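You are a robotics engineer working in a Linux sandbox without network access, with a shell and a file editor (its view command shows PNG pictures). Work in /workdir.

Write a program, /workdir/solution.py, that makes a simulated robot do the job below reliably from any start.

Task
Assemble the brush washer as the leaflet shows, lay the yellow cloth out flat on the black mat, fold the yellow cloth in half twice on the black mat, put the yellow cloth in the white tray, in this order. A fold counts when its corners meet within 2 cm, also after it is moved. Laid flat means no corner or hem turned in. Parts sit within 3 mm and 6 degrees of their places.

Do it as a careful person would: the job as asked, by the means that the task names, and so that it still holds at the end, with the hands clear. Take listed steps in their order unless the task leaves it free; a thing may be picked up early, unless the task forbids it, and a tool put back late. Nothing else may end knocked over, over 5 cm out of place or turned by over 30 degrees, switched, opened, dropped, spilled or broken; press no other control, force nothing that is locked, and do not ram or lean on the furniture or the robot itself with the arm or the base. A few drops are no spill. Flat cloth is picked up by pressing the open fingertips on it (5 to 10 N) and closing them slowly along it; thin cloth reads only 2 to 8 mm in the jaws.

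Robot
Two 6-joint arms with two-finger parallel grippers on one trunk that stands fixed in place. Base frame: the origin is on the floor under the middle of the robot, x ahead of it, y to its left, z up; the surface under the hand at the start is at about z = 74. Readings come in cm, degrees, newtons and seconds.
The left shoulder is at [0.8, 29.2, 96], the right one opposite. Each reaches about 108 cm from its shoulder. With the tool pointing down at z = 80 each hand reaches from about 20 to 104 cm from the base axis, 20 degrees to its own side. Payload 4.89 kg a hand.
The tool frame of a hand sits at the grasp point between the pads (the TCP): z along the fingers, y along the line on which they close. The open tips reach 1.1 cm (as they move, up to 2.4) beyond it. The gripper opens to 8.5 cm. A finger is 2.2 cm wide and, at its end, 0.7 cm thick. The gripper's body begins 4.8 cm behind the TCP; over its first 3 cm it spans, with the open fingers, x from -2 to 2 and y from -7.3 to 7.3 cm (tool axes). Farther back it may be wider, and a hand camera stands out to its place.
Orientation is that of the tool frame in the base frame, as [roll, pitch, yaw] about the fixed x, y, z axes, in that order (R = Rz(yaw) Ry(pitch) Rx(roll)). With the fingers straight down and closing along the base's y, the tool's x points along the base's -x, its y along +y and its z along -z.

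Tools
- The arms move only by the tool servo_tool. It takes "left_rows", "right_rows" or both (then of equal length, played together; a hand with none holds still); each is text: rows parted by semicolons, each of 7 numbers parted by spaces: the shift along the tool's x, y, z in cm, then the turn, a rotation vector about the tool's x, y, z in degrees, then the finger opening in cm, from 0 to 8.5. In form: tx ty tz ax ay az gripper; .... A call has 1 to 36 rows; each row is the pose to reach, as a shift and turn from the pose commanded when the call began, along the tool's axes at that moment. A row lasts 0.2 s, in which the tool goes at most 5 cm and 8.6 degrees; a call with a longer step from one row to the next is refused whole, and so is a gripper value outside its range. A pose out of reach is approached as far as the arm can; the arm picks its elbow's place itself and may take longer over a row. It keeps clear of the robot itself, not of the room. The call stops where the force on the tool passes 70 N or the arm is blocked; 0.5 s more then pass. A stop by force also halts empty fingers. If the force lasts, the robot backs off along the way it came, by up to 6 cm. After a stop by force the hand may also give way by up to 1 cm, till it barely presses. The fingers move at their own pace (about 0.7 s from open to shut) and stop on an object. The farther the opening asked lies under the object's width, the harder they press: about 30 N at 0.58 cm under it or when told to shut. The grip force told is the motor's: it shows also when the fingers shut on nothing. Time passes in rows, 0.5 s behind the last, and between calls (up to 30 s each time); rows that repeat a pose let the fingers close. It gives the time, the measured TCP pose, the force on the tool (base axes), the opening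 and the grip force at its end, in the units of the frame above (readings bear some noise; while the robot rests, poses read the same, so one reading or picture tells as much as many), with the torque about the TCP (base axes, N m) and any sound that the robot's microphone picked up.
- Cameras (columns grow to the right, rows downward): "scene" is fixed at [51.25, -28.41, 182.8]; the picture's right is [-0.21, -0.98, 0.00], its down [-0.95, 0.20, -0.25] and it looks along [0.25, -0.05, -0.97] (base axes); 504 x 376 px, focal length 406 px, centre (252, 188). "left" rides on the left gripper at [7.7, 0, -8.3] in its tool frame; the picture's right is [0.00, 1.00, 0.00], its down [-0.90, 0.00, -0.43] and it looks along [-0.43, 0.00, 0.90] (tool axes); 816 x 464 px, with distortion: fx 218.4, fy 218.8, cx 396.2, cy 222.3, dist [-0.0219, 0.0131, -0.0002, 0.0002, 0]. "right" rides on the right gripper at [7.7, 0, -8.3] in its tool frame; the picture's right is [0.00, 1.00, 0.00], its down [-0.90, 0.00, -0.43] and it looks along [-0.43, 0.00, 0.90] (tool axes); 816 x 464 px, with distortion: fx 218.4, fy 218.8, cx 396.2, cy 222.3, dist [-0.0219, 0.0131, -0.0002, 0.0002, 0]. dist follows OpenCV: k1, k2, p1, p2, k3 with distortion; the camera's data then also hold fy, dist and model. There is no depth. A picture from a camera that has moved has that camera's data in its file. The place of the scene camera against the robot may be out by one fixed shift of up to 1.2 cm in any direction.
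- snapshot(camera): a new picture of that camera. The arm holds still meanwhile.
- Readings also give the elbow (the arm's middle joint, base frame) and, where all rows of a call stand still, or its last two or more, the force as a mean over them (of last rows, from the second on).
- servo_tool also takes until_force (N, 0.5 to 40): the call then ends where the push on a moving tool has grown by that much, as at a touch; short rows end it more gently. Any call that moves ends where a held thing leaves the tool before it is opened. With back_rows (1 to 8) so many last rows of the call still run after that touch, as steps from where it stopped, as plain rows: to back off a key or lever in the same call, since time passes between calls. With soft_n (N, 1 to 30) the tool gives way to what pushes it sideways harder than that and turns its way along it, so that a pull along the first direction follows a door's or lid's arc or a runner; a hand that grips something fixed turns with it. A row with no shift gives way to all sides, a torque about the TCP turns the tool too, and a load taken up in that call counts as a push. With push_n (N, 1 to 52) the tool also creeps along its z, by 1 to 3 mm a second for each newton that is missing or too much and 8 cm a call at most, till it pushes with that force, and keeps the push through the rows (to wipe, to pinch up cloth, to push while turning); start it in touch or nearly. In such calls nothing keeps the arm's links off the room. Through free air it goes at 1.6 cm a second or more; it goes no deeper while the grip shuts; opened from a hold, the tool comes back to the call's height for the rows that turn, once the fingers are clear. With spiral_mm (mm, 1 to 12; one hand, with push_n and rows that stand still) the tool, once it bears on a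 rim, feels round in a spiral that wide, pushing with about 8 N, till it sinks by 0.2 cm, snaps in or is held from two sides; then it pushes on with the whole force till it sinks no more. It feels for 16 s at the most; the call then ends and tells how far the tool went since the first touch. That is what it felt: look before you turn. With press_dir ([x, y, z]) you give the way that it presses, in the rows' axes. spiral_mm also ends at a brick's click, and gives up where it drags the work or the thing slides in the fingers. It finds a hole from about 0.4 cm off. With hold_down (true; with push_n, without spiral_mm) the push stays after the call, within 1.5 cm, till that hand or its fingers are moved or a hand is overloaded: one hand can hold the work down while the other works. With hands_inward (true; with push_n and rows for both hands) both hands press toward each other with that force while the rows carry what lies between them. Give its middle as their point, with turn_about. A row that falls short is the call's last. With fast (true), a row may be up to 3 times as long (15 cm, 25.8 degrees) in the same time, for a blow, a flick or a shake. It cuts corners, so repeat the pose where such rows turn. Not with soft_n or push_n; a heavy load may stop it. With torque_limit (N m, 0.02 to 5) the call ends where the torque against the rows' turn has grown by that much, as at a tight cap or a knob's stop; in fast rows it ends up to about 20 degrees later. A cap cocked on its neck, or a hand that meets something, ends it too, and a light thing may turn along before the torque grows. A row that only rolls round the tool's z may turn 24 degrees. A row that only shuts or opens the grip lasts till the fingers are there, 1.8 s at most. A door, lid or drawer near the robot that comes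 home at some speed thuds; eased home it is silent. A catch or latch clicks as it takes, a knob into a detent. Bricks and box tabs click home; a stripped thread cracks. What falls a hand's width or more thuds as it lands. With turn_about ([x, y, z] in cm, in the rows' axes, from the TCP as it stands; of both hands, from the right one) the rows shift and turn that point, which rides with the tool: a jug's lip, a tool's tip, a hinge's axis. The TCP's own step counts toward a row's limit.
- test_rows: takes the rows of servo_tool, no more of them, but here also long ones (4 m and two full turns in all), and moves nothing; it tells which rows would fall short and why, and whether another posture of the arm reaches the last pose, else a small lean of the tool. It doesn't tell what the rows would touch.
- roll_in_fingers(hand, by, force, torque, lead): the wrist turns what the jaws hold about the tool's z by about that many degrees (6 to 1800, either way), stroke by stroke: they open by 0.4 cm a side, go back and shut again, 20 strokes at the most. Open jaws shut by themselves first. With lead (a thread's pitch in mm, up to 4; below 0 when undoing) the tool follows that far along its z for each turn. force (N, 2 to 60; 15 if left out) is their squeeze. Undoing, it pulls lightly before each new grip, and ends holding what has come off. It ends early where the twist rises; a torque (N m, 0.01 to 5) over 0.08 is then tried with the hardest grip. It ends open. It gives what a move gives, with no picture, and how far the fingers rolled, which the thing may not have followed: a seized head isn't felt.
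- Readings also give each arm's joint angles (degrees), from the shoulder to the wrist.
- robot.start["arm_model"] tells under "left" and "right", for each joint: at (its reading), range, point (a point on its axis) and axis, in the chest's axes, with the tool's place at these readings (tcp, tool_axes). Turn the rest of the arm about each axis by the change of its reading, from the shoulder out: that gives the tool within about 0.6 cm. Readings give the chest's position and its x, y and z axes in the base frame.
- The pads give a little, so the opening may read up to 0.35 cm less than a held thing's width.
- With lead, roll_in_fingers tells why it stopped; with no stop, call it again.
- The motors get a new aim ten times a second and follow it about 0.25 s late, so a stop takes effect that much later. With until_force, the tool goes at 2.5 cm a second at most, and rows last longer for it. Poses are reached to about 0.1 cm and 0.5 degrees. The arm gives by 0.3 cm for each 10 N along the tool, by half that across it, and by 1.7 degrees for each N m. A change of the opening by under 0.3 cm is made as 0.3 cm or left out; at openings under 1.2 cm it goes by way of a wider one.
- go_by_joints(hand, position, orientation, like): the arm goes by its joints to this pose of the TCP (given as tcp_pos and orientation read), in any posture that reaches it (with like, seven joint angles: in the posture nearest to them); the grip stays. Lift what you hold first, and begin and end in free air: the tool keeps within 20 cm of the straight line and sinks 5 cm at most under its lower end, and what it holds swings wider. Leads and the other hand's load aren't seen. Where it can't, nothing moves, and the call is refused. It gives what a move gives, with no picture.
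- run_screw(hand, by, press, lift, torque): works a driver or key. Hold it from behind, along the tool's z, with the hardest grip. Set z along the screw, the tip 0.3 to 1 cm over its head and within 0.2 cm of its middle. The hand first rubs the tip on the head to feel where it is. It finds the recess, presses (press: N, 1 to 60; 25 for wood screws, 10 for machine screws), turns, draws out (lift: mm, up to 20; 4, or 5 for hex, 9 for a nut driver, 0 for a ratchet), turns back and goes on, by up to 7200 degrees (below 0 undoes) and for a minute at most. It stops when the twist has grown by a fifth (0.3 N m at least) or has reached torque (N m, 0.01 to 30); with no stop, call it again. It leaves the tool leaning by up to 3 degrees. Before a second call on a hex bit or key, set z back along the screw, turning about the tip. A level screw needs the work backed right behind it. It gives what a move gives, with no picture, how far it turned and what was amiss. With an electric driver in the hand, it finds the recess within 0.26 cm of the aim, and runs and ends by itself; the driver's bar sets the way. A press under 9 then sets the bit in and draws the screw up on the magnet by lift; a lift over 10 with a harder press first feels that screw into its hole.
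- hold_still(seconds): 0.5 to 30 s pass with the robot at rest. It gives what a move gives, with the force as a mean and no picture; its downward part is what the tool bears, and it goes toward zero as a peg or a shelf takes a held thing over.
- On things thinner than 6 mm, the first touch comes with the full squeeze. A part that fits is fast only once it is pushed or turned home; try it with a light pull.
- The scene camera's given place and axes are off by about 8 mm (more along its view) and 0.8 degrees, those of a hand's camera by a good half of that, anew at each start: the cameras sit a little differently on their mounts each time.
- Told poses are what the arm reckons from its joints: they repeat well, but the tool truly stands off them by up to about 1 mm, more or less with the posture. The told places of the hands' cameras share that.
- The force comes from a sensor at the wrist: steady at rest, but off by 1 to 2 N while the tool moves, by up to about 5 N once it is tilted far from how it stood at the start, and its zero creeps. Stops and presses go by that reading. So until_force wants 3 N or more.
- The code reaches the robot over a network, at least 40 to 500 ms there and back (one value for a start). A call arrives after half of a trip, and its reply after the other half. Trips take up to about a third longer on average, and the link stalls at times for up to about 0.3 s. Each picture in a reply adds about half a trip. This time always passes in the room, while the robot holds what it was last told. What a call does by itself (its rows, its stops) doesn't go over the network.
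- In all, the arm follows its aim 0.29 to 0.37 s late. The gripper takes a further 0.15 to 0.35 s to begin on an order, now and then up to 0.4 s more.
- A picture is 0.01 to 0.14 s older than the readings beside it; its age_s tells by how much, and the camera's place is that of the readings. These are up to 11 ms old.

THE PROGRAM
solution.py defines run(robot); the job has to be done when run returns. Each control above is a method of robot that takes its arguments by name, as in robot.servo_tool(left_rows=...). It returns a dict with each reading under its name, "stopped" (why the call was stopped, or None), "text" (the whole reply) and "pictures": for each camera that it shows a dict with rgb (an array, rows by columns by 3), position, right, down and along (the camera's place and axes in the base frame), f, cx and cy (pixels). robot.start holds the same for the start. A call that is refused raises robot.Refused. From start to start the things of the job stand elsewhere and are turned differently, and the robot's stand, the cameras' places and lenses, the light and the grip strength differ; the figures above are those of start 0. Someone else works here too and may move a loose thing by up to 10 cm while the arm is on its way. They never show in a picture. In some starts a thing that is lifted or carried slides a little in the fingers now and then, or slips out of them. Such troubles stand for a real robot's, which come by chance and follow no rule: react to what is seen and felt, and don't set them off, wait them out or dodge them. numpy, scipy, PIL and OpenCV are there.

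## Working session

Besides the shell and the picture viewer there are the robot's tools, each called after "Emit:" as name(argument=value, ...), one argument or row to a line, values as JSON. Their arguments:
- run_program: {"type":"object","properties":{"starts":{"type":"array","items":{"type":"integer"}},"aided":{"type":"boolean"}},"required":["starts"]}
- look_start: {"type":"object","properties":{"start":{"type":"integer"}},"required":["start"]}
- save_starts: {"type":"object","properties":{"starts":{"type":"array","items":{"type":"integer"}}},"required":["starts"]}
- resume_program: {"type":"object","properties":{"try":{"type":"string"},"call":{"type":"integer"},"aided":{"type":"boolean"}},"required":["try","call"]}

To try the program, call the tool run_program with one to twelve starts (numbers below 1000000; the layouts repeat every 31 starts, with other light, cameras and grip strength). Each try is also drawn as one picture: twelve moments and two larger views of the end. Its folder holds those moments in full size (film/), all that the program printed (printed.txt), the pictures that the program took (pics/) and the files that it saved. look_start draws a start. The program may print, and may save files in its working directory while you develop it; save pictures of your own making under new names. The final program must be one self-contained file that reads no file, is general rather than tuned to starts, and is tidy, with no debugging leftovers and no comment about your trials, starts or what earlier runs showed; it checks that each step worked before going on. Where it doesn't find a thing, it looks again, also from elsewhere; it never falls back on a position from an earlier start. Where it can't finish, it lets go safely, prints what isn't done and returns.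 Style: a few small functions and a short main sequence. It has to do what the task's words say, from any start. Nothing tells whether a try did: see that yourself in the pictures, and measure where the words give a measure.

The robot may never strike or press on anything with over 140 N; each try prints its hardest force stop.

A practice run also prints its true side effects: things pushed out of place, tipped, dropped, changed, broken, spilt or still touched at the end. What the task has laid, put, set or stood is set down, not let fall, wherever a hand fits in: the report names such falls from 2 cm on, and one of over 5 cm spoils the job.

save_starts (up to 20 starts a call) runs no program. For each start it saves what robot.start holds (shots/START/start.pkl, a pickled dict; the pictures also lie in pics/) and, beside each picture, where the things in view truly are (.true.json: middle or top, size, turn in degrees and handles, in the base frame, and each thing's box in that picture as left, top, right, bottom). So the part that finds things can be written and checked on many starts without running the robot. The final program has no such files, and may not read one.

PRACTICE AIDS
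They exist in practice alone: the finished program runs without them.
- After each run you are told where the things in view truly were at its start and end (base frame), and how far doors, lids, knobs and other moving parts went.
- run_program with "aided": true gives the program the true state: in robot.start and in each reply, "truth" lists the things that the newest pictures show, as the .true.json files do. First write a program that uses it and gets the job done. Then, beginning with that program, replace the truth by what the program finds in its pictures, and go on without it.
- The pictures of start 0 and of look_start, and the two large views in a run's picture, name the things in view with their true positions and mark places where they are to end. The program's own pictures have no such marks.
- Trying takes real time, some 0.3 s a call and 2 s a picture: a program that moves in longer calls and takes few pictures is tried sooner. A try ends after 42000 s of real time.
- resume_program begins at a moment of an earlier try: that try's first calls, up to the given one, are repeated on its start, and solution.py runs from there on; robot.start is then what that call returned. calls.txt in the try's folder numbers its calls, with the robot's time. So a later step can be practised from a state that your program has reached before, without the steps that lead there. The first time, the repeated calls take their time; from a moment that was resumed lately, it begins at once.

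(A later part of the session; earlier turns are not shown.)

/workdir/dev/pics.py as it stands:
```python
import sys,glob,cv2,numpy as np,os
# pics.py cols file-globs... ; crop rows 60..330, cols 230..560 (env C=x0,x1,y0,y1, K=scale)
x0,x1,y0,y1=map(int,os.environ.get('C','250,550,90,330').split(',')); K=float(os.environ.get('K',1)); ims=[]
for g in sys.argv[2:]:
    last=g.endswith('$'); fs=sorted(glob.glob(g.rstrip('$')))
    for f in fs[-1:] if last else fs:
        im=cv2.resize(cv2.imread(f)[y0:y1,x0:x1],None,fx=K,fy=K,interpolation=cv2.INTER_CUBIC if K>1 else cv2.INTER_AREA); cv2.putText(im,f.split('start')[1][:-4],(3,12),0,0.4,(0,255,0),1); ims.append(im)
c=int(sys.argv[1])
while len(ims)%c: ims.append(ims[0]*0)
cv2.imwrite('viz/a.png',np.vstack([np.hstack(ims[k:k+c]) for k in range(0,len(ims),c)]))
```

View /workdir/viz/a.png

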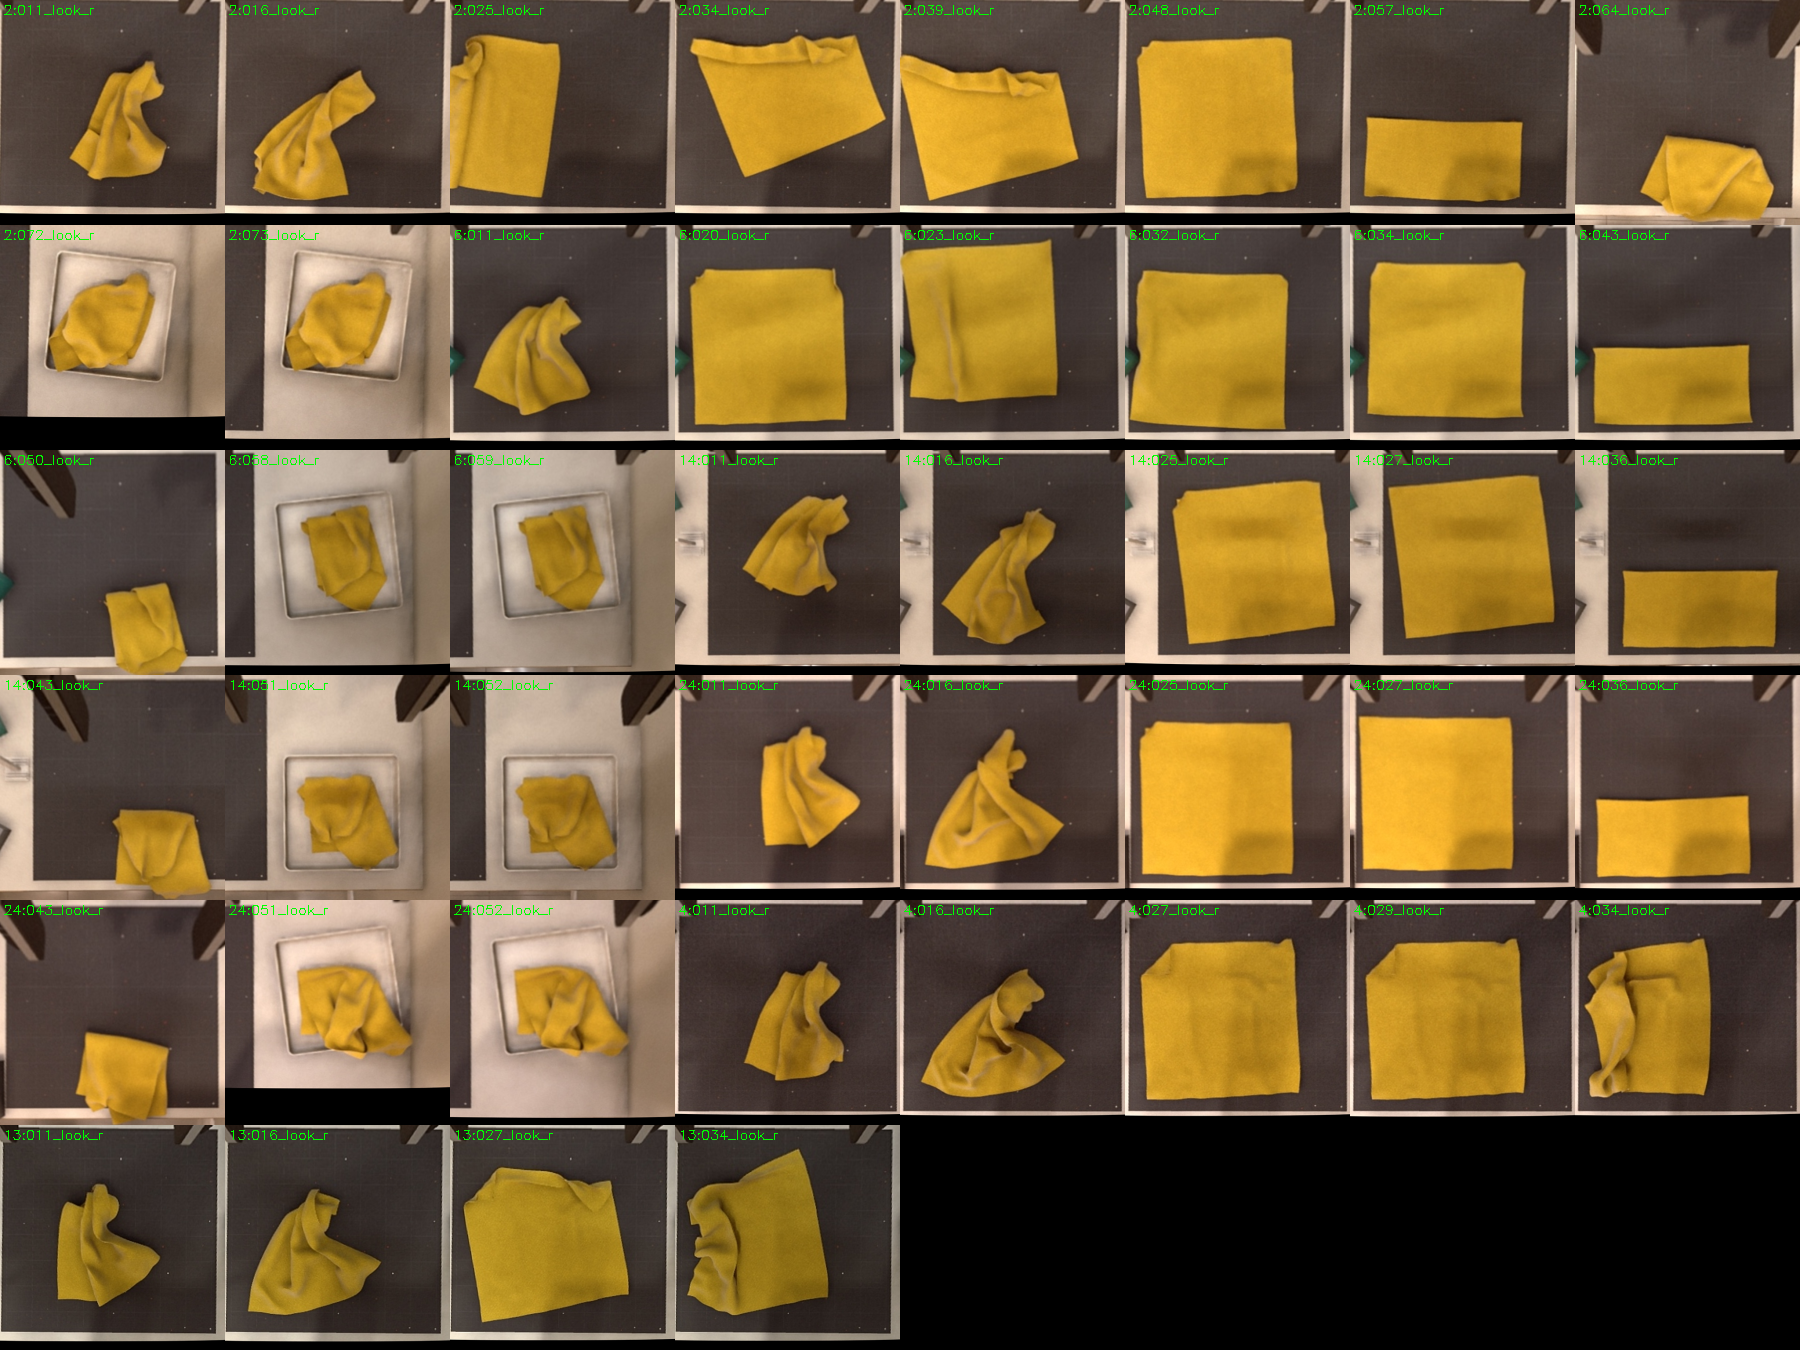

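```bash
cd /workdir; for s in 2 6 14 24; do ls runs/012_start$s/*.jpg | tail -22 | head -14 | xargs -n1 basename | tr '\n' ' '; echo; done; C=246,546,100,330 K=1.2 python3 dev/pics.py 5 'runs/012_start2/05[8-9]*.jpg' 'runs/012_start2/06[0-2]*.jpg' 'runs/012_start6/04[4-8]*.jpg' 'runs/012_start14/03[7-9]*.jpg' 'runs/012_start14/04[01]*.jpg' 'runs/012_start24/03[7-9]*.jpg' 'runs/012_start24/04[01]*.jpg' 'runs/012_start24/03[0-4]*.jpg'
```

```text
052_up_r.jpg 053_laid_l.jpg 054_laid_r.jpg 055_rel_l.jpg 056_rel_r.jpg 057_look_r.jpg 058_pinch_r.jpg 059_up_r.jpg 060_hem_r.jpg 061_laid_r.jpg 062_rel_r.jpg 063_ironed_r.jpg 064_look_r.jpg 065_findtray_r.jpg 
038_up_r.jpg 039_laid_l.jpg 040_laid_r.jpg 041_rel_l.jpg 042_rel_r.jpg 043_look_r.jpg 044_pinch_r.jpg 045_up_r.jpg 046_hem_r.jpg 047_laid_r.jpg 048_rel_r.jpg 049_ironed_r.jpg 050_look_r.jpg 051_findtray_r.jpg 
031_up_r.jpg 032_laid_l.jpg 033_laid_r.jpg 034_rel_l.jpg 035_rel_r.jpg 036_look_r.jpg 037_pinch_r.jpg 038_up_r.jpg 039_hem_r.jpg 040_laid_r.jpg 041_rel_r.jpg 042_ironed_r.jpg 043_look_r.jpg 044_findtray_r.jpg 
031_up_r.jpg 032_laid_l.jpg 033_laid_r.jpg 034_rel_l.jpg 035_rel_r.jpg 036_look_r.jpg 037_pinch_r.jpg 038_up_r.jpg 039_hem_r.jpg 040_laid_r.jpg 041_rel_r.jpg 042_ironed_r.jpg 043_look_r.jpg 044_findtray_r.jpg 
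```

View /workdir/viz/a.png

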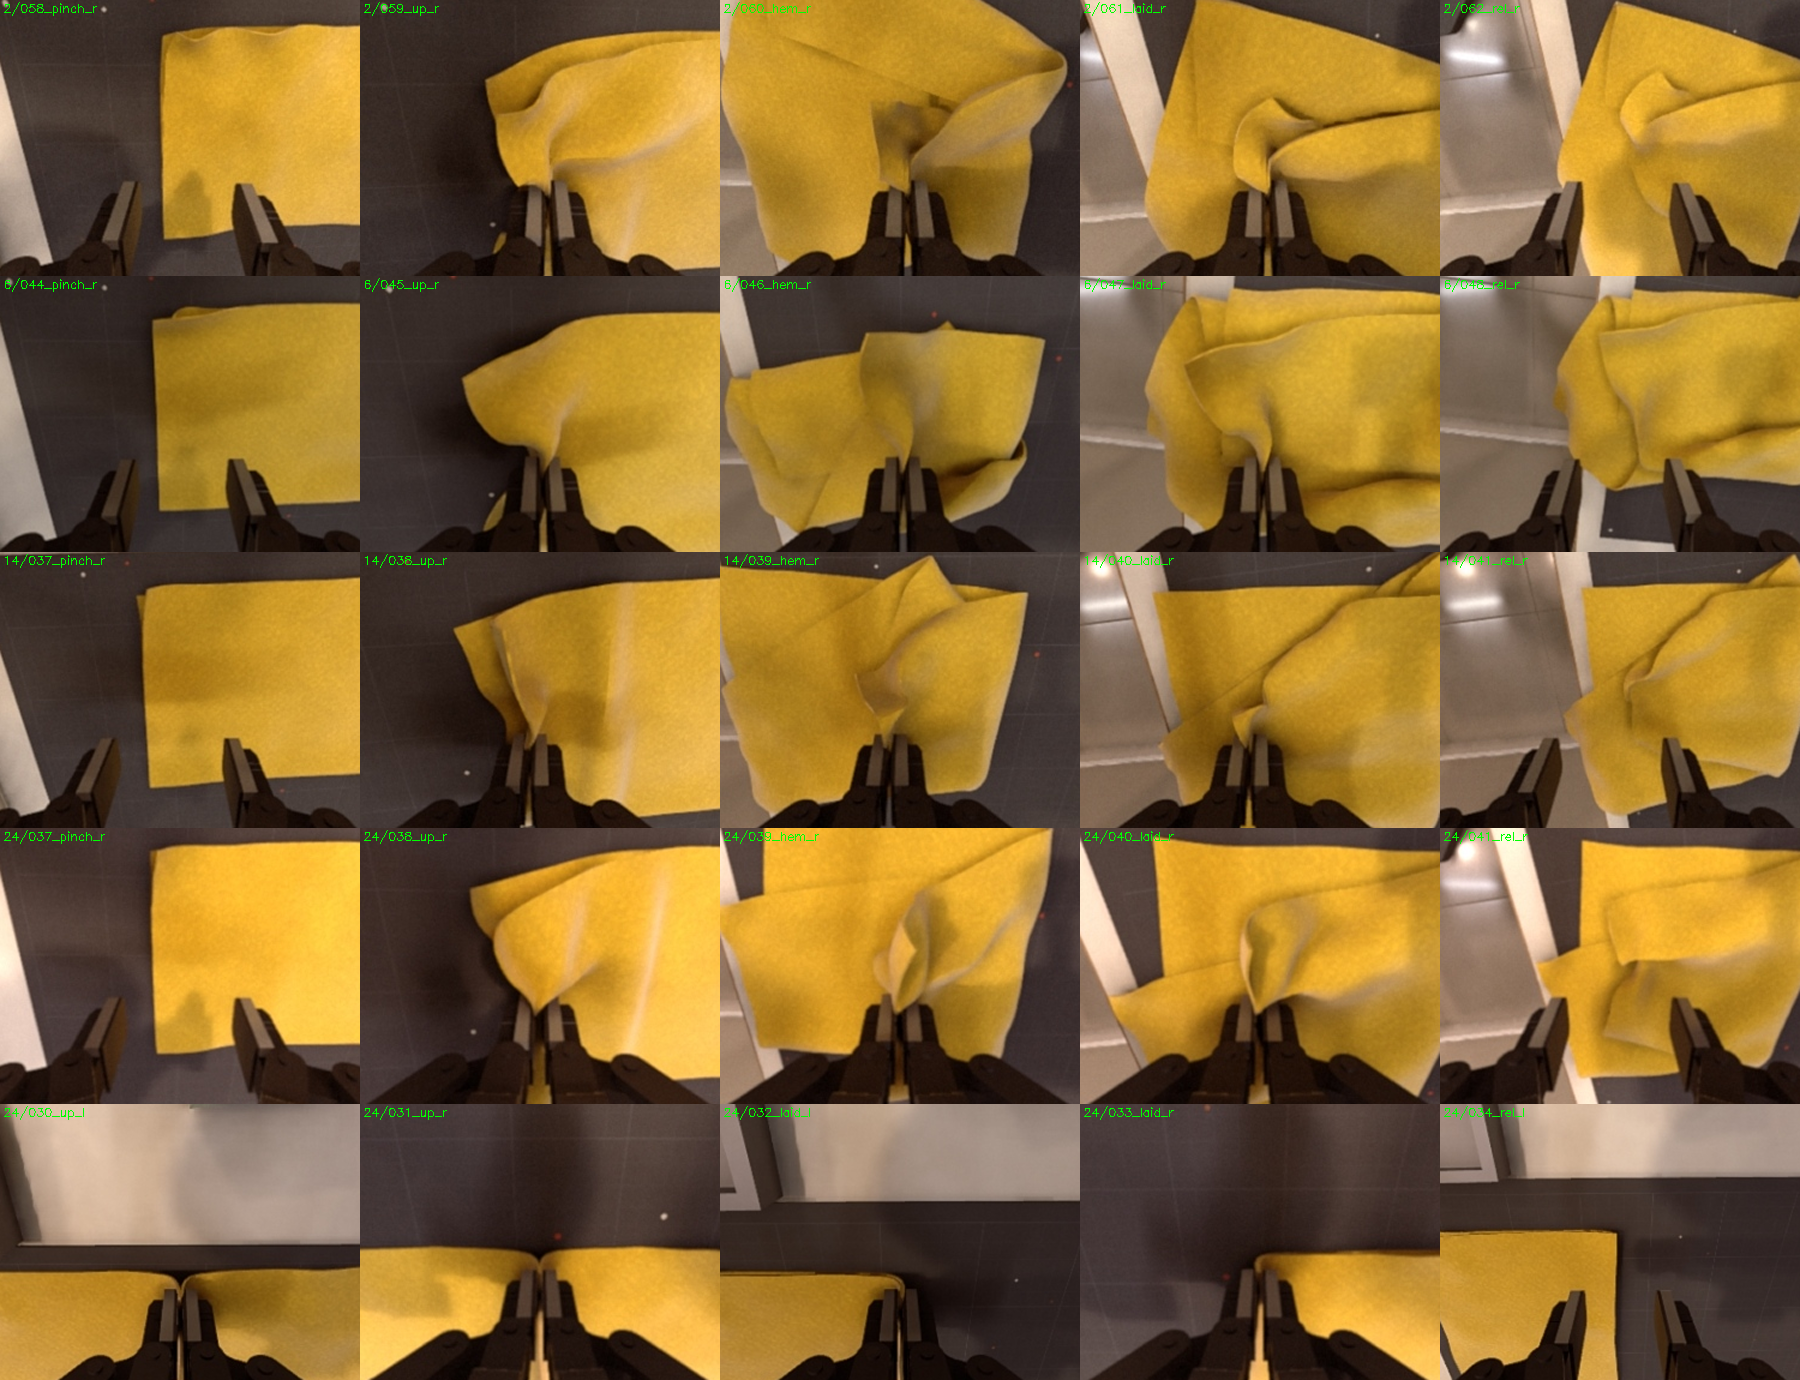

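```bash
cd /workdir; ls; ls src dev; wc -l src/*
```

```text
dev
pics
runs
shots
solution.py
src
start0
summ.py
summ2.py
viz
dev:
brief.py
cam.py
crop.py
data6.py
dims.py
env.py
exp1.py
exp2.py
exp3.py
exp4.py
expA.py
expB.py
expC.py
heaps.py
ids.py
ids.txt
kin.py
ld.py
lg.sh
looks.py
mock.py
mock2.py
mock3.py
mont.py
motion0.py
pics.py
sheet.py
spy.py
src_011
t_cal.py
t_parts.py
tab.py
trA.py
trC.py

src:
00_head.py
10_view.py
15_rig.py
20_parts_vision.py
30_assembly.py
40_cloth_vision.py
50_pinch.py
60_cloth.py
   44 src/00_head.py
  136 src/10_view.py
  162 src/15_rig.py
  138 src/20_parts_vision.py
  261 src/30_assembly.py
   56 src/40_cloth_vision.py
  151 src/50_pinch.py
  192 src/60_cloth.py
 1140 total
```

```bash
cd /workdir; cat src/00_head.py src/10_view.py src/15_rig.py
```

```text
"""Assemble the brush washer, lay the cloth flat, fold it twice and put it in the tray.

Lengths are in cm and angles in degrees, in the base frame; a heading is an angle about z.
"""
import itertools

import cv2
import numpy as np
from scipy.optimize import least_squares
from scipy.spatial.transform import Rotation as Rot

LEFT, RIGHT = HANDS = ('left', 'right')
UP = np.array([0.0, 0.0, 1.0])
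TABLE_Z = 74.0
MAT_Z = TABLE_Z + 0.2
MAT_SIZE = np.array([40.0, 42.0])


class Failed(Exception):
    """A step did not work out."""


def unit(heading):
    return np.array([np.cos(np.radians(heading)), np.sin(np.radians(heading)), 0.0])


def heading_of(v):
    return np.degrees(np.arctan2(v[1], v[0]))


def wrap(angle, period=360):
    return (angle + period / 2) % period - period / 2


def spin(heading):
    return Rot.from_euler('z', heading, degrees=True)


def at_height(p, z):
    return np.array([p[0], p[1], z], float)


def apart(a, b):
    return np.hypot(a[0] - b[0], a[1] - b[1])


# ---------------------------------------------------------------- pictures

class View:
    """A hand camera's picture. `mount` holds the camera's shift and turn on its hand, and the arm's shift."""
    CLEAR_ROWS = 258

    def __init__(self, picture, mount):
        self.rgb = np.asarray(picture['rgb'], np.float32)
        self.told = np.array(picture['position'], float)
        self.told_axes = np.array([picture[k] for k in ('right', 'down', 'along')], float).T
        self.focal = np.array([picture['f'], picture['fy']])
        self.centre = np.array([picture['cx'], picture['cy']])
        self.dist = np.array(picture['dist'], float)
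        self.mount = mount

    @property
    def eye(self):
        return self.told + self.told_axes @ self.mount[:3] + self.mount[6:]

    @property
    def axes(self):
        return self.told_axes @ Rot.from_rotvec(self.mount[3:6], degrees=True).as_matrix()

    def pixels(self, points):
        q = (np.asarray(points, float) - self.eye) @ self.axes
        x, y = np.moveaxis(np.clip(q[..., :2] / np.maximum(q[..., 2:], 1e-3), -3, 3), -1, 0)
        k1, k2, p1, p2, k3 = self.dist
        r2 = x * x + y * y
        k = 1 + r2 * (k1 + r2 * (k2 + r2 * k3))
        bent = [x * k + 2 * p1 * x * y + p2 * (r2 + 2 * x * x), y * k + p1 * (r2 + 2 * y * y) + 2 * p2 * x * y]
        return np.stack(bent, -1) * self.focal + self.centre

    def clear(self, uv, margin=2):
        """Which pixels lie in the picture and clear of the open gripper."""
        u, v = uv[..., 0], uv[..., 1]
        return (u > margin) & (u < self.rgb.shape[1] - 1 - margin) & (v > margin) & (v < self.CLEAR_ROWS - margin)

    def colours(self, uv):
        return cv2.remap(self.rgb, uv.astype(np.float32), None, cv2.INTER_LINEAR)

    def normals(self, points, along):
        """Pixels of points on edges, and the edges' unit normals in the picture."""
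        uv = self.pixels(points)
        t = self.pixels(points + 0.05 * along) - uv
        return uv, t[:, ::-1] * [1, -1] / (np.linalg.norm(t, axis=1, keepdims=True) + 1e-9)

    def profiles(self, uv, normals, reach):
        offsets = np.arange(-reach, reach + 0.1, 0.5)
        return offsets, self.colours(uv[:, None] + offsets[:, None] * normals[:, None])


class Plan:
    """A square-celled map of a level plane; rows run along x and columns along y."""

    def __init__(self, low, high, z, cell):
        self.low, self.cell = np.array(low[:2], float), cell
        x, y = np.meshgrid(np.arange(low[0], high[0], cell), np.arange(low[1], high[1], cell), indexing='ij')
        self.points = np.stack([x, y, np.full_like(x, z)], -1)

    def draw(self, view):
        uv = view.pixels(self.points)
        return view.colours(uv), view.clear(uv)


def peaks(strength, offsets):
    """Offset of each row's highest value, to a fraction of a step."""
    k = np.clip(strength.argmax(1), 1, strength.shape[1] - 2)
    a, b, c = (strength[np.arange(len(k)), k + i] for i in (-1, 0, 1))
    return offsets[k] + np.clip((a - c) / (2 * (a - 2 * b + c) - 1e-9), -1, 1) * (offsets[1] - offsets[0])


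def mat_rim(mat, eye=None):
    """Points round the mat (x, y, heading), with the rim's direction and the outward direction at each."""
    points, along, outward = [], [], []
    for k in range(4):
        out, side = unit(mat[2] + 90 * k), unit(mat[2] + 90 * k + 90)
        middle = at_height(mat, MAT_Z) + out * MAT_SIZE[k % 2] / 2
        if eye is not None and (eye - middle) @ out > 0:
            middle[2] = TABLE_Z
        s = np.linspace(-0.48, 0.48, 40) * MAT_SIZE[1 - k % 2]
        points.append(middle + s[:, None] * side)
        along += [side] * len(s)
        outward += [out] * len(s)
    return np.vstack(points), np.array(along), np.array(outward)


def find_mat(view):
    """The mat's rough place: the rectangle that is darkest inside its rim and brightest outside."""
    plan = Plan((40, -85), (125, 20), MAT_Z, 0.5)
    rgb, seen = plan.draw(view)
    light = np.log(rgb.min(2) + 10)
    light = np.where(seen, light - np.median(light[seen]), 0).astype(np.float32)
    best = (0.3, None)
    for turn in range(-44, 46, 2):
        points, _, outward = mat_rim((0, 0, turn))
        kernel = np.zeros((129, 129), np.float32)
        for side in (-1, 1):
            np.add.at(kernel, tuple(np.rint((points + 0.8 * side * outward)[:, :2] / plan.cell + 64).astype(int).T), side)
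        score = cv2.filter2D(light, -1, kernel / len(points), borderType=cv2.BORDER_CONSTANT)
        if score.max() > best[0]:
            best = (score.max(), np.append(plan.points.reshape(-1, 3)[score.argmax(), :2], turn))
    return best[1]


def rim_pixels(view, mat, reach):
    """Where the mat's rim shows: which rim points, their pixels and the rim's normals there."""
    points, along, outward = mat_rim(mat, view.eye)
    uv, normals = view.normals(points, along)
    normals *= np.sign(((view.pixels(points + 0.05 * outward) - uv) * normals).sum(1))[:, None]
    offsets, rgb = view.profiles(uv, normals, reach + 2)
    light = rgb.mean(2)
    shift = peaks(light[:, 4:] - light[:, :-4], offsets[2:-2])
    uv = uv + shift[:, None] * normals
    inside, outside = (view.colours((uv + side * 3 * normals)[None])[0] for side in (-1, 1))
    good = view.clear(uv, 5) & (abs(shift) < reach - 0.5) & (outside.min(1) > 1.4 * inside.max(1) + 10)
    return good, uv[good], normals[good]


def calibrate(views, mounts, mat):
    """Fit both cameras' mounts and the mat's place to the mat's rim in all views; returns the mat."""
    def misfit(x, found):
        mounts[LEFT][:], mounts[RIGHT][:] = x[3:12], x[12:]
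        errors = [((view.pixels(mat_rim(x[:3], view.eye)[0][good]) - uv) * normals).sum(1)
                  for view, (good, uv, normals) in zip(views, found)]
        return np.concatenate(errors + [x[3:] * np.tile([1, 1, 1, 1.5, 1.5, 1.5, 3, 3, 4], 2)])

    x = np.concatenate([mat, mounts[LEFT], mounts[RIGHT]])
    for reach in (12, 5, 3):
        found = [rim_pixels(view, x[:3], reach) for view in views]
        x = least_squares(misfit, x, args=(found,), loss='cauchy', f_scale=reach / 6).x
        errors = misfit(x, found)
    if len(errors) < 40 * len(views) or np.median(abs(errors)) > 0.6:
        raise Failed('the cameras could not be set against the mat')
    return x[:3]


# ---------------------------------------------------------------- moving the hands

SHOULDER = {LEFT: np.array([6.0, 42.0, 96.0]), RIGHT: np.array([6.0, -42.0, 96.0])}
FINGER = 2.37
FULL_STRETCH, FULL_ROLL = 80.0, 170.0
FREE_Z = TABLE_Z + 12


def tilt(lean):
    return Rot.from_rotvec([lean[1], -lean[0], 0], degrees=True)


class Pose:
    """A hand's pose: where its shut fingertips are, the heading of its camera's side, and its opening.

    `lean` is a level vector, in degrees, toward which the fingers are tipped from straight down.
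    """

    def __init__(self, tip, heading, lean=(0, 0, 0), opening=0.0):
        self.tip, self.heading, self.lean, self.opening = np.array(tip, float), heading, np.array(lean, float), opening
        self.rotation = tilt(self.lean) * Rot.from_euler('xz', [180, heading], degrees=True)
        x, _, z = self.rotation.as_matrix().T
        self.tcp = self.tip - FINGER * z + 1.1 * abs(x[2]) * UP

    @staticmethod
    def of(tcp, rotation, opening):
        x, _, z = rotation.as_matrix().T
        lean = np.degrees(np.arccos(np.clip(-z[2], -1, 1))) * unit(heading_of(z))
        return Pose(tcp + FINGER * z - 1.1 * abs(x[2]) * UP, heading_of(tilt(lean).inv().apply(x)), lean, opening)

    def but(self, **changes):
        return Pose(**{**{k: getattr(self, k) for k in ('tip', 'heading', 'lean', 'opening')}, **changes})

    def moved(self, shift):
        return self.but(tip=self.tip + shift)

    def toward(self, goal, share):
        mixed = (getattr(self, k) * (1 - share) + getattr(goal, k) * share for k in ('tip', 'heading', 'lean'))
        return Pose(*mixed, goal.opening)


def arm_at(hand, pose):
    """How far the arm is stretched, how far its wrist is rolled, and the camera's heading with no roll."""
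    x, _, z = pose.rotation.as_matrix().T
    wrist = pose.tcp - 24.2 * z - SHOULDER[hand]
    swing = heading_of(wrist) + np.degrees(np.arcsin(13.4 / np.hypot(*wrist[:2]))) * (1 if hand == LEFT else -1)
    link = np.cross(z, unit(swing + 90))
    link /= np.linalg.norm(link)
    forearm = wrist - 10 * link
    return np.hypot(forearm @ unit(swing), forearm[2]), heading_of([-x @ link, np.cross(link, x) @ z]), swing + 180


def reaches(hand, pose):
    stretch, roll, _ = arm_at(hand, pose)
    return stretch < FULL_STRETCH and abs(roll) < FULL_ROLL


def suited(hand, pose, toward=None, spare=0):
    """The pose leaned outward as far as the reach asks, with its heading counted as the wrist rolls."""
    toward = heading_of(pose.tip - SHOULDER[hand]) if toward is None else toward
    for extra in range(50):
        leaned = pose.but(lean=pose.lean + extra * unit(toward))
        stretch, roll, home = arm_at(hand, leaned)
        if stretch + spare < FULL_STRETCH + 0.6:
            return leaned.but(heading=home + roll + wrap(pose.heading - home - roll))
    raise Failed(f'the {hand} hand cannot reach {pose.tip.round()}')


def other(hand):
    return LEFT if hand == RIGHT else RIGHT


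class Rig:
    """The robot, with its latest readings and what is known about its cameras."""

    def __init__(self, robot):
        self.robot, self.readings = robot, robot.start
        self.mounts = {hand: np.zeros(9) for hand in HANDS}
        self.opening = {hand: float(np.clip(self.width(hand), 0, 8.5)) for hand in HANDS}

    def width(self, hand):
        return self.readings[hand + '_grip_width']

    def wrench(self, hand):
        return np.array([self.readings[hand + '_ft_force'], self.readings[hand + '_moment']])

    def pose(self, hand):
        rotation = Rot.from_euler('xyz', self.readings[hand + '_orientation'], degrees=True)
        return Pose.of(self.readings[hand + '_tcp_pos'] + self.mounts[hand][6:], rotation, self.opening[hand])

    def look(self, hand):
        return View(self.robot.snapshot(camera=hand)['pictures'][hand], self.mounts[hand])

    def play(self, rows, **options):
        """One call through a list of poses for each hand; returns why it was stopped, if it was."""
        for hand, poses in rows.items():
            now = self.pose(hand)
            back = now.rotation.inv()
            numbers = [(*back.apply(p.tcp - now.tcp), *(back * p.rotation).as_rotvec(degrees=True), p.opening)
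                       for p in poses]
            options[hand + '_rows'] = ';'.join(' '.join(f'{n:.3f}' for n in row) for row in numbers)
        try:
            self.readings = self.robot.servo_tool(**options)
        except self.robot.Refused as refusal:
            raise Failed(f'a move was refused: {refusal}')
        self.opening.update({hand: poses[-1].opening for hand, poses in rows.items()})
        return self.readings['stopped']

    def go(self, *ways, step=4.5, settle=0, **options):
        """Go through the ways, each a pose for every hand that moves; returns whether an awaited touch came."""
        last = {hand: suited(hand, self.pose(hand)) for hand in ways[0]}
        rows = []
        for way in ways:
            goal = {hand: suited(hand, way[hand]) for hand in last}
            turn = max(abs(goal[h].heading - last[h].heading) + np.linalg.norm(goal[h].lean - last[h].lean) for h in last)
            shift = max(np.linalg.norm(goal[h].tip - last[h].tip) for h in last)
            count = int(max(turn / 8, shift / step)) + 1
            rows += [{h: last[h].toward(goal[h], (k + 1) / count) for h in last} for k in range(count)]
            last = goal
        rows += [last] * settle
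        for part in (rows[k:k + 36] for k in range(0, len(rows), 36)):
            stopped = self.play({hand: [row[hand] for row in part] for hand in last}, **options)
            if stopped and 'as much as was asked' in stopped:
                return True
            if stopped or max(np.linalg.norm(self.pose(h).tip - part[-1][h].tip) for h in last) > 1.5:
                raise Failed(stopped or 'a hand fell short of its pose')
        return False

    def travel(self, goals):
        """Rise, cross over above everything on the table, and come to rest at the goals."""
        now = {hand: self.pose(hand) for hand in goals}
        high = [{h: pose.but(tip=at_height(pose.tip, max(pose.tip[2], FREE_Z))) for h, pose in way.items()}
                for way in (now, goals)]
        self.go(*high, goals, settle=2)

    def look_from(self, hand, tip, heading, lean=(0, 0, 0)):
        self.travel({hand: Pose(tip, heading, lean, 8.5), other(hand): PARKED[other(hand)]})
        return self.look(hand)

    def set_opening(self, hand, opening):
        self.play({hand: [self.pose(hand).but(opening=opening)] * 2})


PARKED = {LEFT: Pose((52, 38, 98), 160, opening=8.5), RIGHT: Pose((60, -55, 98), 190, opening=8.5)}


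def survey(rig):
    """Find the mat and set both cameras against it; returns the mat and the views of the parts beside it."""
    for place in ((79, -33, 100), (72, -20, 108), (72, -48, 108)):
        views = [rig.look_from(RIGHT, place, 180)]
        mat = find_mat(views[0])
        if mat is not None:
            break
    else:
        raise Failed('the black mat was not found')
    stops = [(RIGHT, -6, -6, 18, 100), (RIGHT, -4, 8, 23, 310), (RIGHT, -8, 26, 13, 190), (RIGHT, -8, 30, 15, 270),
             (RIGHT, 7, 30, 17, 250), (LEFT, 6, 34, 16, 90), (LEFT, -9, 34, 15, 90), (LEFT, -10, 28, 21, 20),
             (LEFT, -10, 20, 13, 110), (LEFT, -8, 26, 24, 190)]
    views += [rig.look_from(hand, (mat[0] + x, mat[1] + y, TABLE_Z + z), heading) for hand, x, y, z, heading in stops]
    return calibrate(views, rig.mounts, mat), views[4:8]
```

```bash
cd /workdir; cat src/40_cloth_vision.py src/50_pinch.py
```

```text
# ---------------------------------------------------------------- seeing the cloth

CLOTH = 29.3


def silhouette(view, centre, reach, z=MAT_Z + 0.15):
    """The outline of the largest yellow patch near a place, as points on the plane at height z."""
    plan = Plan(centre[:2] - reach, centre[:2] + reach, z, reach / 170)
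    rgb, seen = plan.draw(view)
    red, green, blue = np.moveaxis(rgb, -1, 0)
    strength = (green - blue) * (seen & (green > 0.58 * red) & (blue < 0.62 * green))
    yellow = strength > np.maximum(0.45 * cv2.dilate(strength, np.ones((7, 7))), 14)
    patches = cv2.findContours(cv2.morphologyEx(yellow.astype(np.uint8), cv2.MORPH_OPEN, np.ones((2, 2))),
                               cv2.RETR_EXTERNAL, cv2.CHAIN_APPROX_NONE)[0]
    patch = max(patches, key=cv2.contourArea, default=None)
    if patch is None or cv2.contourArea(patch) * plan.cell ** 2 < 2:
        raise Failed('the cloth is not in sight')
    return plan.points[patch[:, 0, 1], patch[:, 0, 0]]


def extreme(points, heading):
    """The point of an outline that lies farthest toward a heading."""
    ahead = points @ unit(heading)
    tip = points[ahead > ahead.max() - 0.25].mean(0)
    return tip + (ahead.max() - tip @ unit(heading)) * unit(heading)


def straight_edge(points, start, end):
    """The line that fits the middle of the outline between two of its points, as (a, b, c) of ax + by + c = 0."""
    along = unit(heading_of(end - start))
    share = (points - start) @ along / max(apart(start, end), 1)
    middle = points[(abs(share - 0.5) < 0.36) & (abs((points - start) @ np.cross(UP, along)) < 3), :2]
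    if len(middle) < 5:
        middle = np.array([start, end + 0.1 * along])[:, :2]
    dx, dy, x, y = cv2.fitLine(middle.astype(np.float32), cv2.DIST_HUBER, 0.1, 0.01, 0.01).ravel()
    return np.array([dy, -dx, dx * y - dy * x])


class Shape:
    """The cloth from above: its `tips`, and the `corners` where its straight edges would meet.

    Both run near left, near right, far right, far left; side k runs from corner k to the next.
    """

    def __init__(self, points):
        flat = points[:, :2].astype(np.float32)
        self.points, self.area = points, cv2.contourArea(flat)
        self.turn = wrap(cv2.minAreaRect(flat)[2], 90)
        self.outward = self.turn + np.array([135, 225, 315, 45])
        self.tips = np.array([extreme(points, heading) for heading in self.outward])
        edges = np.array([straight_edge(points, self.tips[k], self.tips[(k + 1) % 4]) for k in range(4)])
        self.corners = np.array([at_height(c / (c[2] + 1e-9), points[0, 2]) for c in np.cross(np.roll(edges, 1, 0), edges)])
        self.sides = np.linalg.norm(self.corners - np.roll(self.corners, -1, 0), axis=1)
        self.missing = np.array([(c - t) @ unit(h) for c, t, h in zip(self.corners, self.tips, self.outward)])


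# ---------------------------------------------------------------- pinching the cloth

LAYER = 0.22
FINGERTIP = 0.7


def shortfall(opening):
    """How far short of their shut length the fingers end at an opening."""
    return 0.027 * max(opening - 2.6, 0) * (opening - 0.4)


def sideways(hand, pose, spare=0):
    """The pose leaned as far as the reach asks, but only so that both fingertips stay level."""
    return suited(hand, pose, pose.heading + 180 * (unit(pose.heading) @ (pose.tip - SHOULDER[hand]) < 0), spare)


def camera_side(hand, place, closing, wish):
    """Of the two headings that close the fingers along a line, the one nearer to the wish that the wrist allows."""
    poses = [suited(hand, Pose(place, closing + turn)) for turn in (90, -90)]
    return min(poses, key=lambda pose: (abs(arm_at(hand, pose)[1]) > 165, abs(pose.heading - wish))).heading


class Grip:
    """Two fingertips set down `outer` and `inner` cm in from a corner or an edge; the inner one stays put.

    An outer finger that starts beside the cloth stands lower, on the mat, and so pushes all layers up.
    """

    def __init__(self, hand, point, inward, wish, outer, inner, layers=1, corner=True, turn=0):
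        self.hand, self.point, self.inward, self.closing, self.corner = hand, point, inward, inward + turn, corner
        self.inner, self.opening, self.layers = inner, inner - outer, layers
        self.rise = 0.8 * layers * LAYER * (outer < 0)
        self.camera = camera_side(hand, point, self.closing, wish)
        self.lean = sideways(hand, Pose(self.middle(0) + 2 * UP, self.camera)).lean

    def middle(self, opening):
        return self.point + unit(self.inward) * (self.inner - opening / 2)

    def pose(self, opening, height=0):
        slope = self.rise / (max(opening, 2) + FINGERTIP)
        z = MAT_Z + self.layers * LAYER - slope * (opening + FINGERTIP) / 2 - shortfall(opening) + height
        return Pose(at_height(self.middle(max(opening, 0.4)), z), self.camera,
                    self.lean + np.degrees(slope) * unit(self.closing), opening)

    def aim(self, view):
        """Correct the grip's point from a close view."""
        points = silhouette(view, self.point, 8, MAT_Z + 0.7 * self.layers * LAYER)
        along, across = (abs((points - self.point) @ unit(self.inward + turn)) for turn in (0, 90))
        points = points[(along < 2.5) & (across < (1.8 if self.corner else 0.3))]
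        if not len(points):
            raise Failed('the cloth has moved')
        self.point = extreme(points, self.inward + 180)


class Ridge(Grip):
    """Both fingertips close along an edge onto a point of it, raising a ridge across the cloth."""

    def __init__(self, hand, point, inward, wish, opening=4):
        super().__init__(hand, point, inward, wish, 0, opening, corner=False, turn=90)

    def middle(self, opening):
        return self.point + 1.5 * unit(self.inward)


def stroke(rig, grips, openings):
    """Press on the cloth and go through the openings; returns why it was stopped, if it was."""
    rows = {}
    for hand, grip in grips.items():
        height = rig.pose(hand).tip[2] - grip.pose(rig.width(hand)).tip[2]
        rows[hand] = [grip.pose(opening, height) for opening in openings]
    return rig.play(rows, push_n=8)


def load_on(rig, grip, unloaded):
    """Which fingertip bears the press: from -1 for the outer one alone to 1 for the inner one alone."""
    force, moment = rig.wrench(grip.hand) - unloaded
    along, across = unit(grip.closing), unit(grip.closing + 90)
    offset = -(100 * moment @ across + FINGER * force @ along) / max(force[2], 3)
    return np.clip(2 * offset / (grip.opening + FINGERTIP), -1, 1)


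def press(rig, grips, opening):
    """Set the open fingertips down, and tip the tools till both fingers bear."""
    rig.go({hand: grip.pose(opening, 1.0) for hand, grip in grips.items()}, settle=4)
    unloaded = {hand: rig.wrench(hand) for hand in grips}
    for change in (0.12, 0.09, 0.06, 0.03):
        stroke(rig, grips, [opening] * 4)
        loads = {grip: load_on(rig, grip, unloaded[hand]) for hand, grip in grips.items()}
        if max(map(abs, loads.values())) < 0.55:
            return
        for grip, load in loads.items():
            grip.rise += change * load


def pinch_once(rig, grips):
    """Press the open fingertips on the cloth, close them slowly along it, and lift a little."""
    opening = max(grip.opening for grip in grips.values())
    rig.travel({hand: grip.pose(opening, 6) for hand, grip in grips.items()})
    for hand, grip in grips.items():
        grip.aim(rig.look(hand))
    press(rig, grips, opening)
    for _ in range(3):
        if not stroke(rig, grips, [*np.arange(min(map(rig.width, grips)) - 0.4, 1.15, -0.4), 0, 0, 0]):
            break
    for _ in range(3):
        if not rig.play({hand: [grip.pose(0, height) for height in (0.7, 1.5)] for hand, grip in grips.items()}):
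            break


def pinch(rig, grips, least=0.09):
    for _ in range(3):
        pinch_once(rig, grips)
        grips = {hand: grip for hand, grip in grips.items() if rig.width(hand) < least}
        if not grips:
            return
        let_go(rig, {hand: grip.closing + 180 for hand, grip in grips.items()}, 4)
    raise Failed('the cloth could not be pinched up')


def pinch_pair(rig, grips):
    """Pinch with both hands: at once if they have room, else the nearer first, which then leans aside."""
    if apart(grips[LEFT].point, grips[RIGHT].point) > 26:
        return pinch(rig, grips)
    first, second = sorted(HANDS, key=lambda hand: grips[hand].point[0])
    rig.travel({second: PARKED[second]})
    pinch(rig, {first: grips[first]})
    rig.go({first: rig.pose(first).but(lean=24 * unit(heading_of(grips[second].point - grips[first].point)))})
    pinch(rig, {second: grips[second]})


def let_go(rig, outward, widest, **push):
    """Move each outer finger outward while the inner one stays, then lift; a push strokes the cloth flat."""
    if push:
        rig.play({hand: [rig.pose(hand)] * 2 for hand in outward}, **push)
    rows = {}
    for hand, heading in outward.items():
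        now, width = rig.pose(hand), max(rig.width(hand), 0.3)
        rows[hand] = [now.moved(unit(heading) * (opening - width) / 2 - UP * shortfall(opening)).but(opening=opening)
                      for opening in np.linspace(1.3, widest, int(2 * widest) - 1)]
    rig.play(rows, **push)
    rig.go({hand: rig.pose(hand).moved(6 * UP) for hand in outward}, step=2)


def iron(rig, point, outward, layers=1):
    """Hold the cloth down with one finger and stroke it flat with the other, out over a point of its outline."""
    place = at_height(point - 6.5 * unit(outward), MAT_Z + layers * LAYER)
    pose = sideways(RIGHT, Pose(place + 1.2 * UP, camera_side(RIGHT, place, outward, 180), opening=1.3), 3)
    rig.travel({RIGHT: pose})
    let_go(rig, {RIGHT: outward}, 8.3, push_n=5)
```

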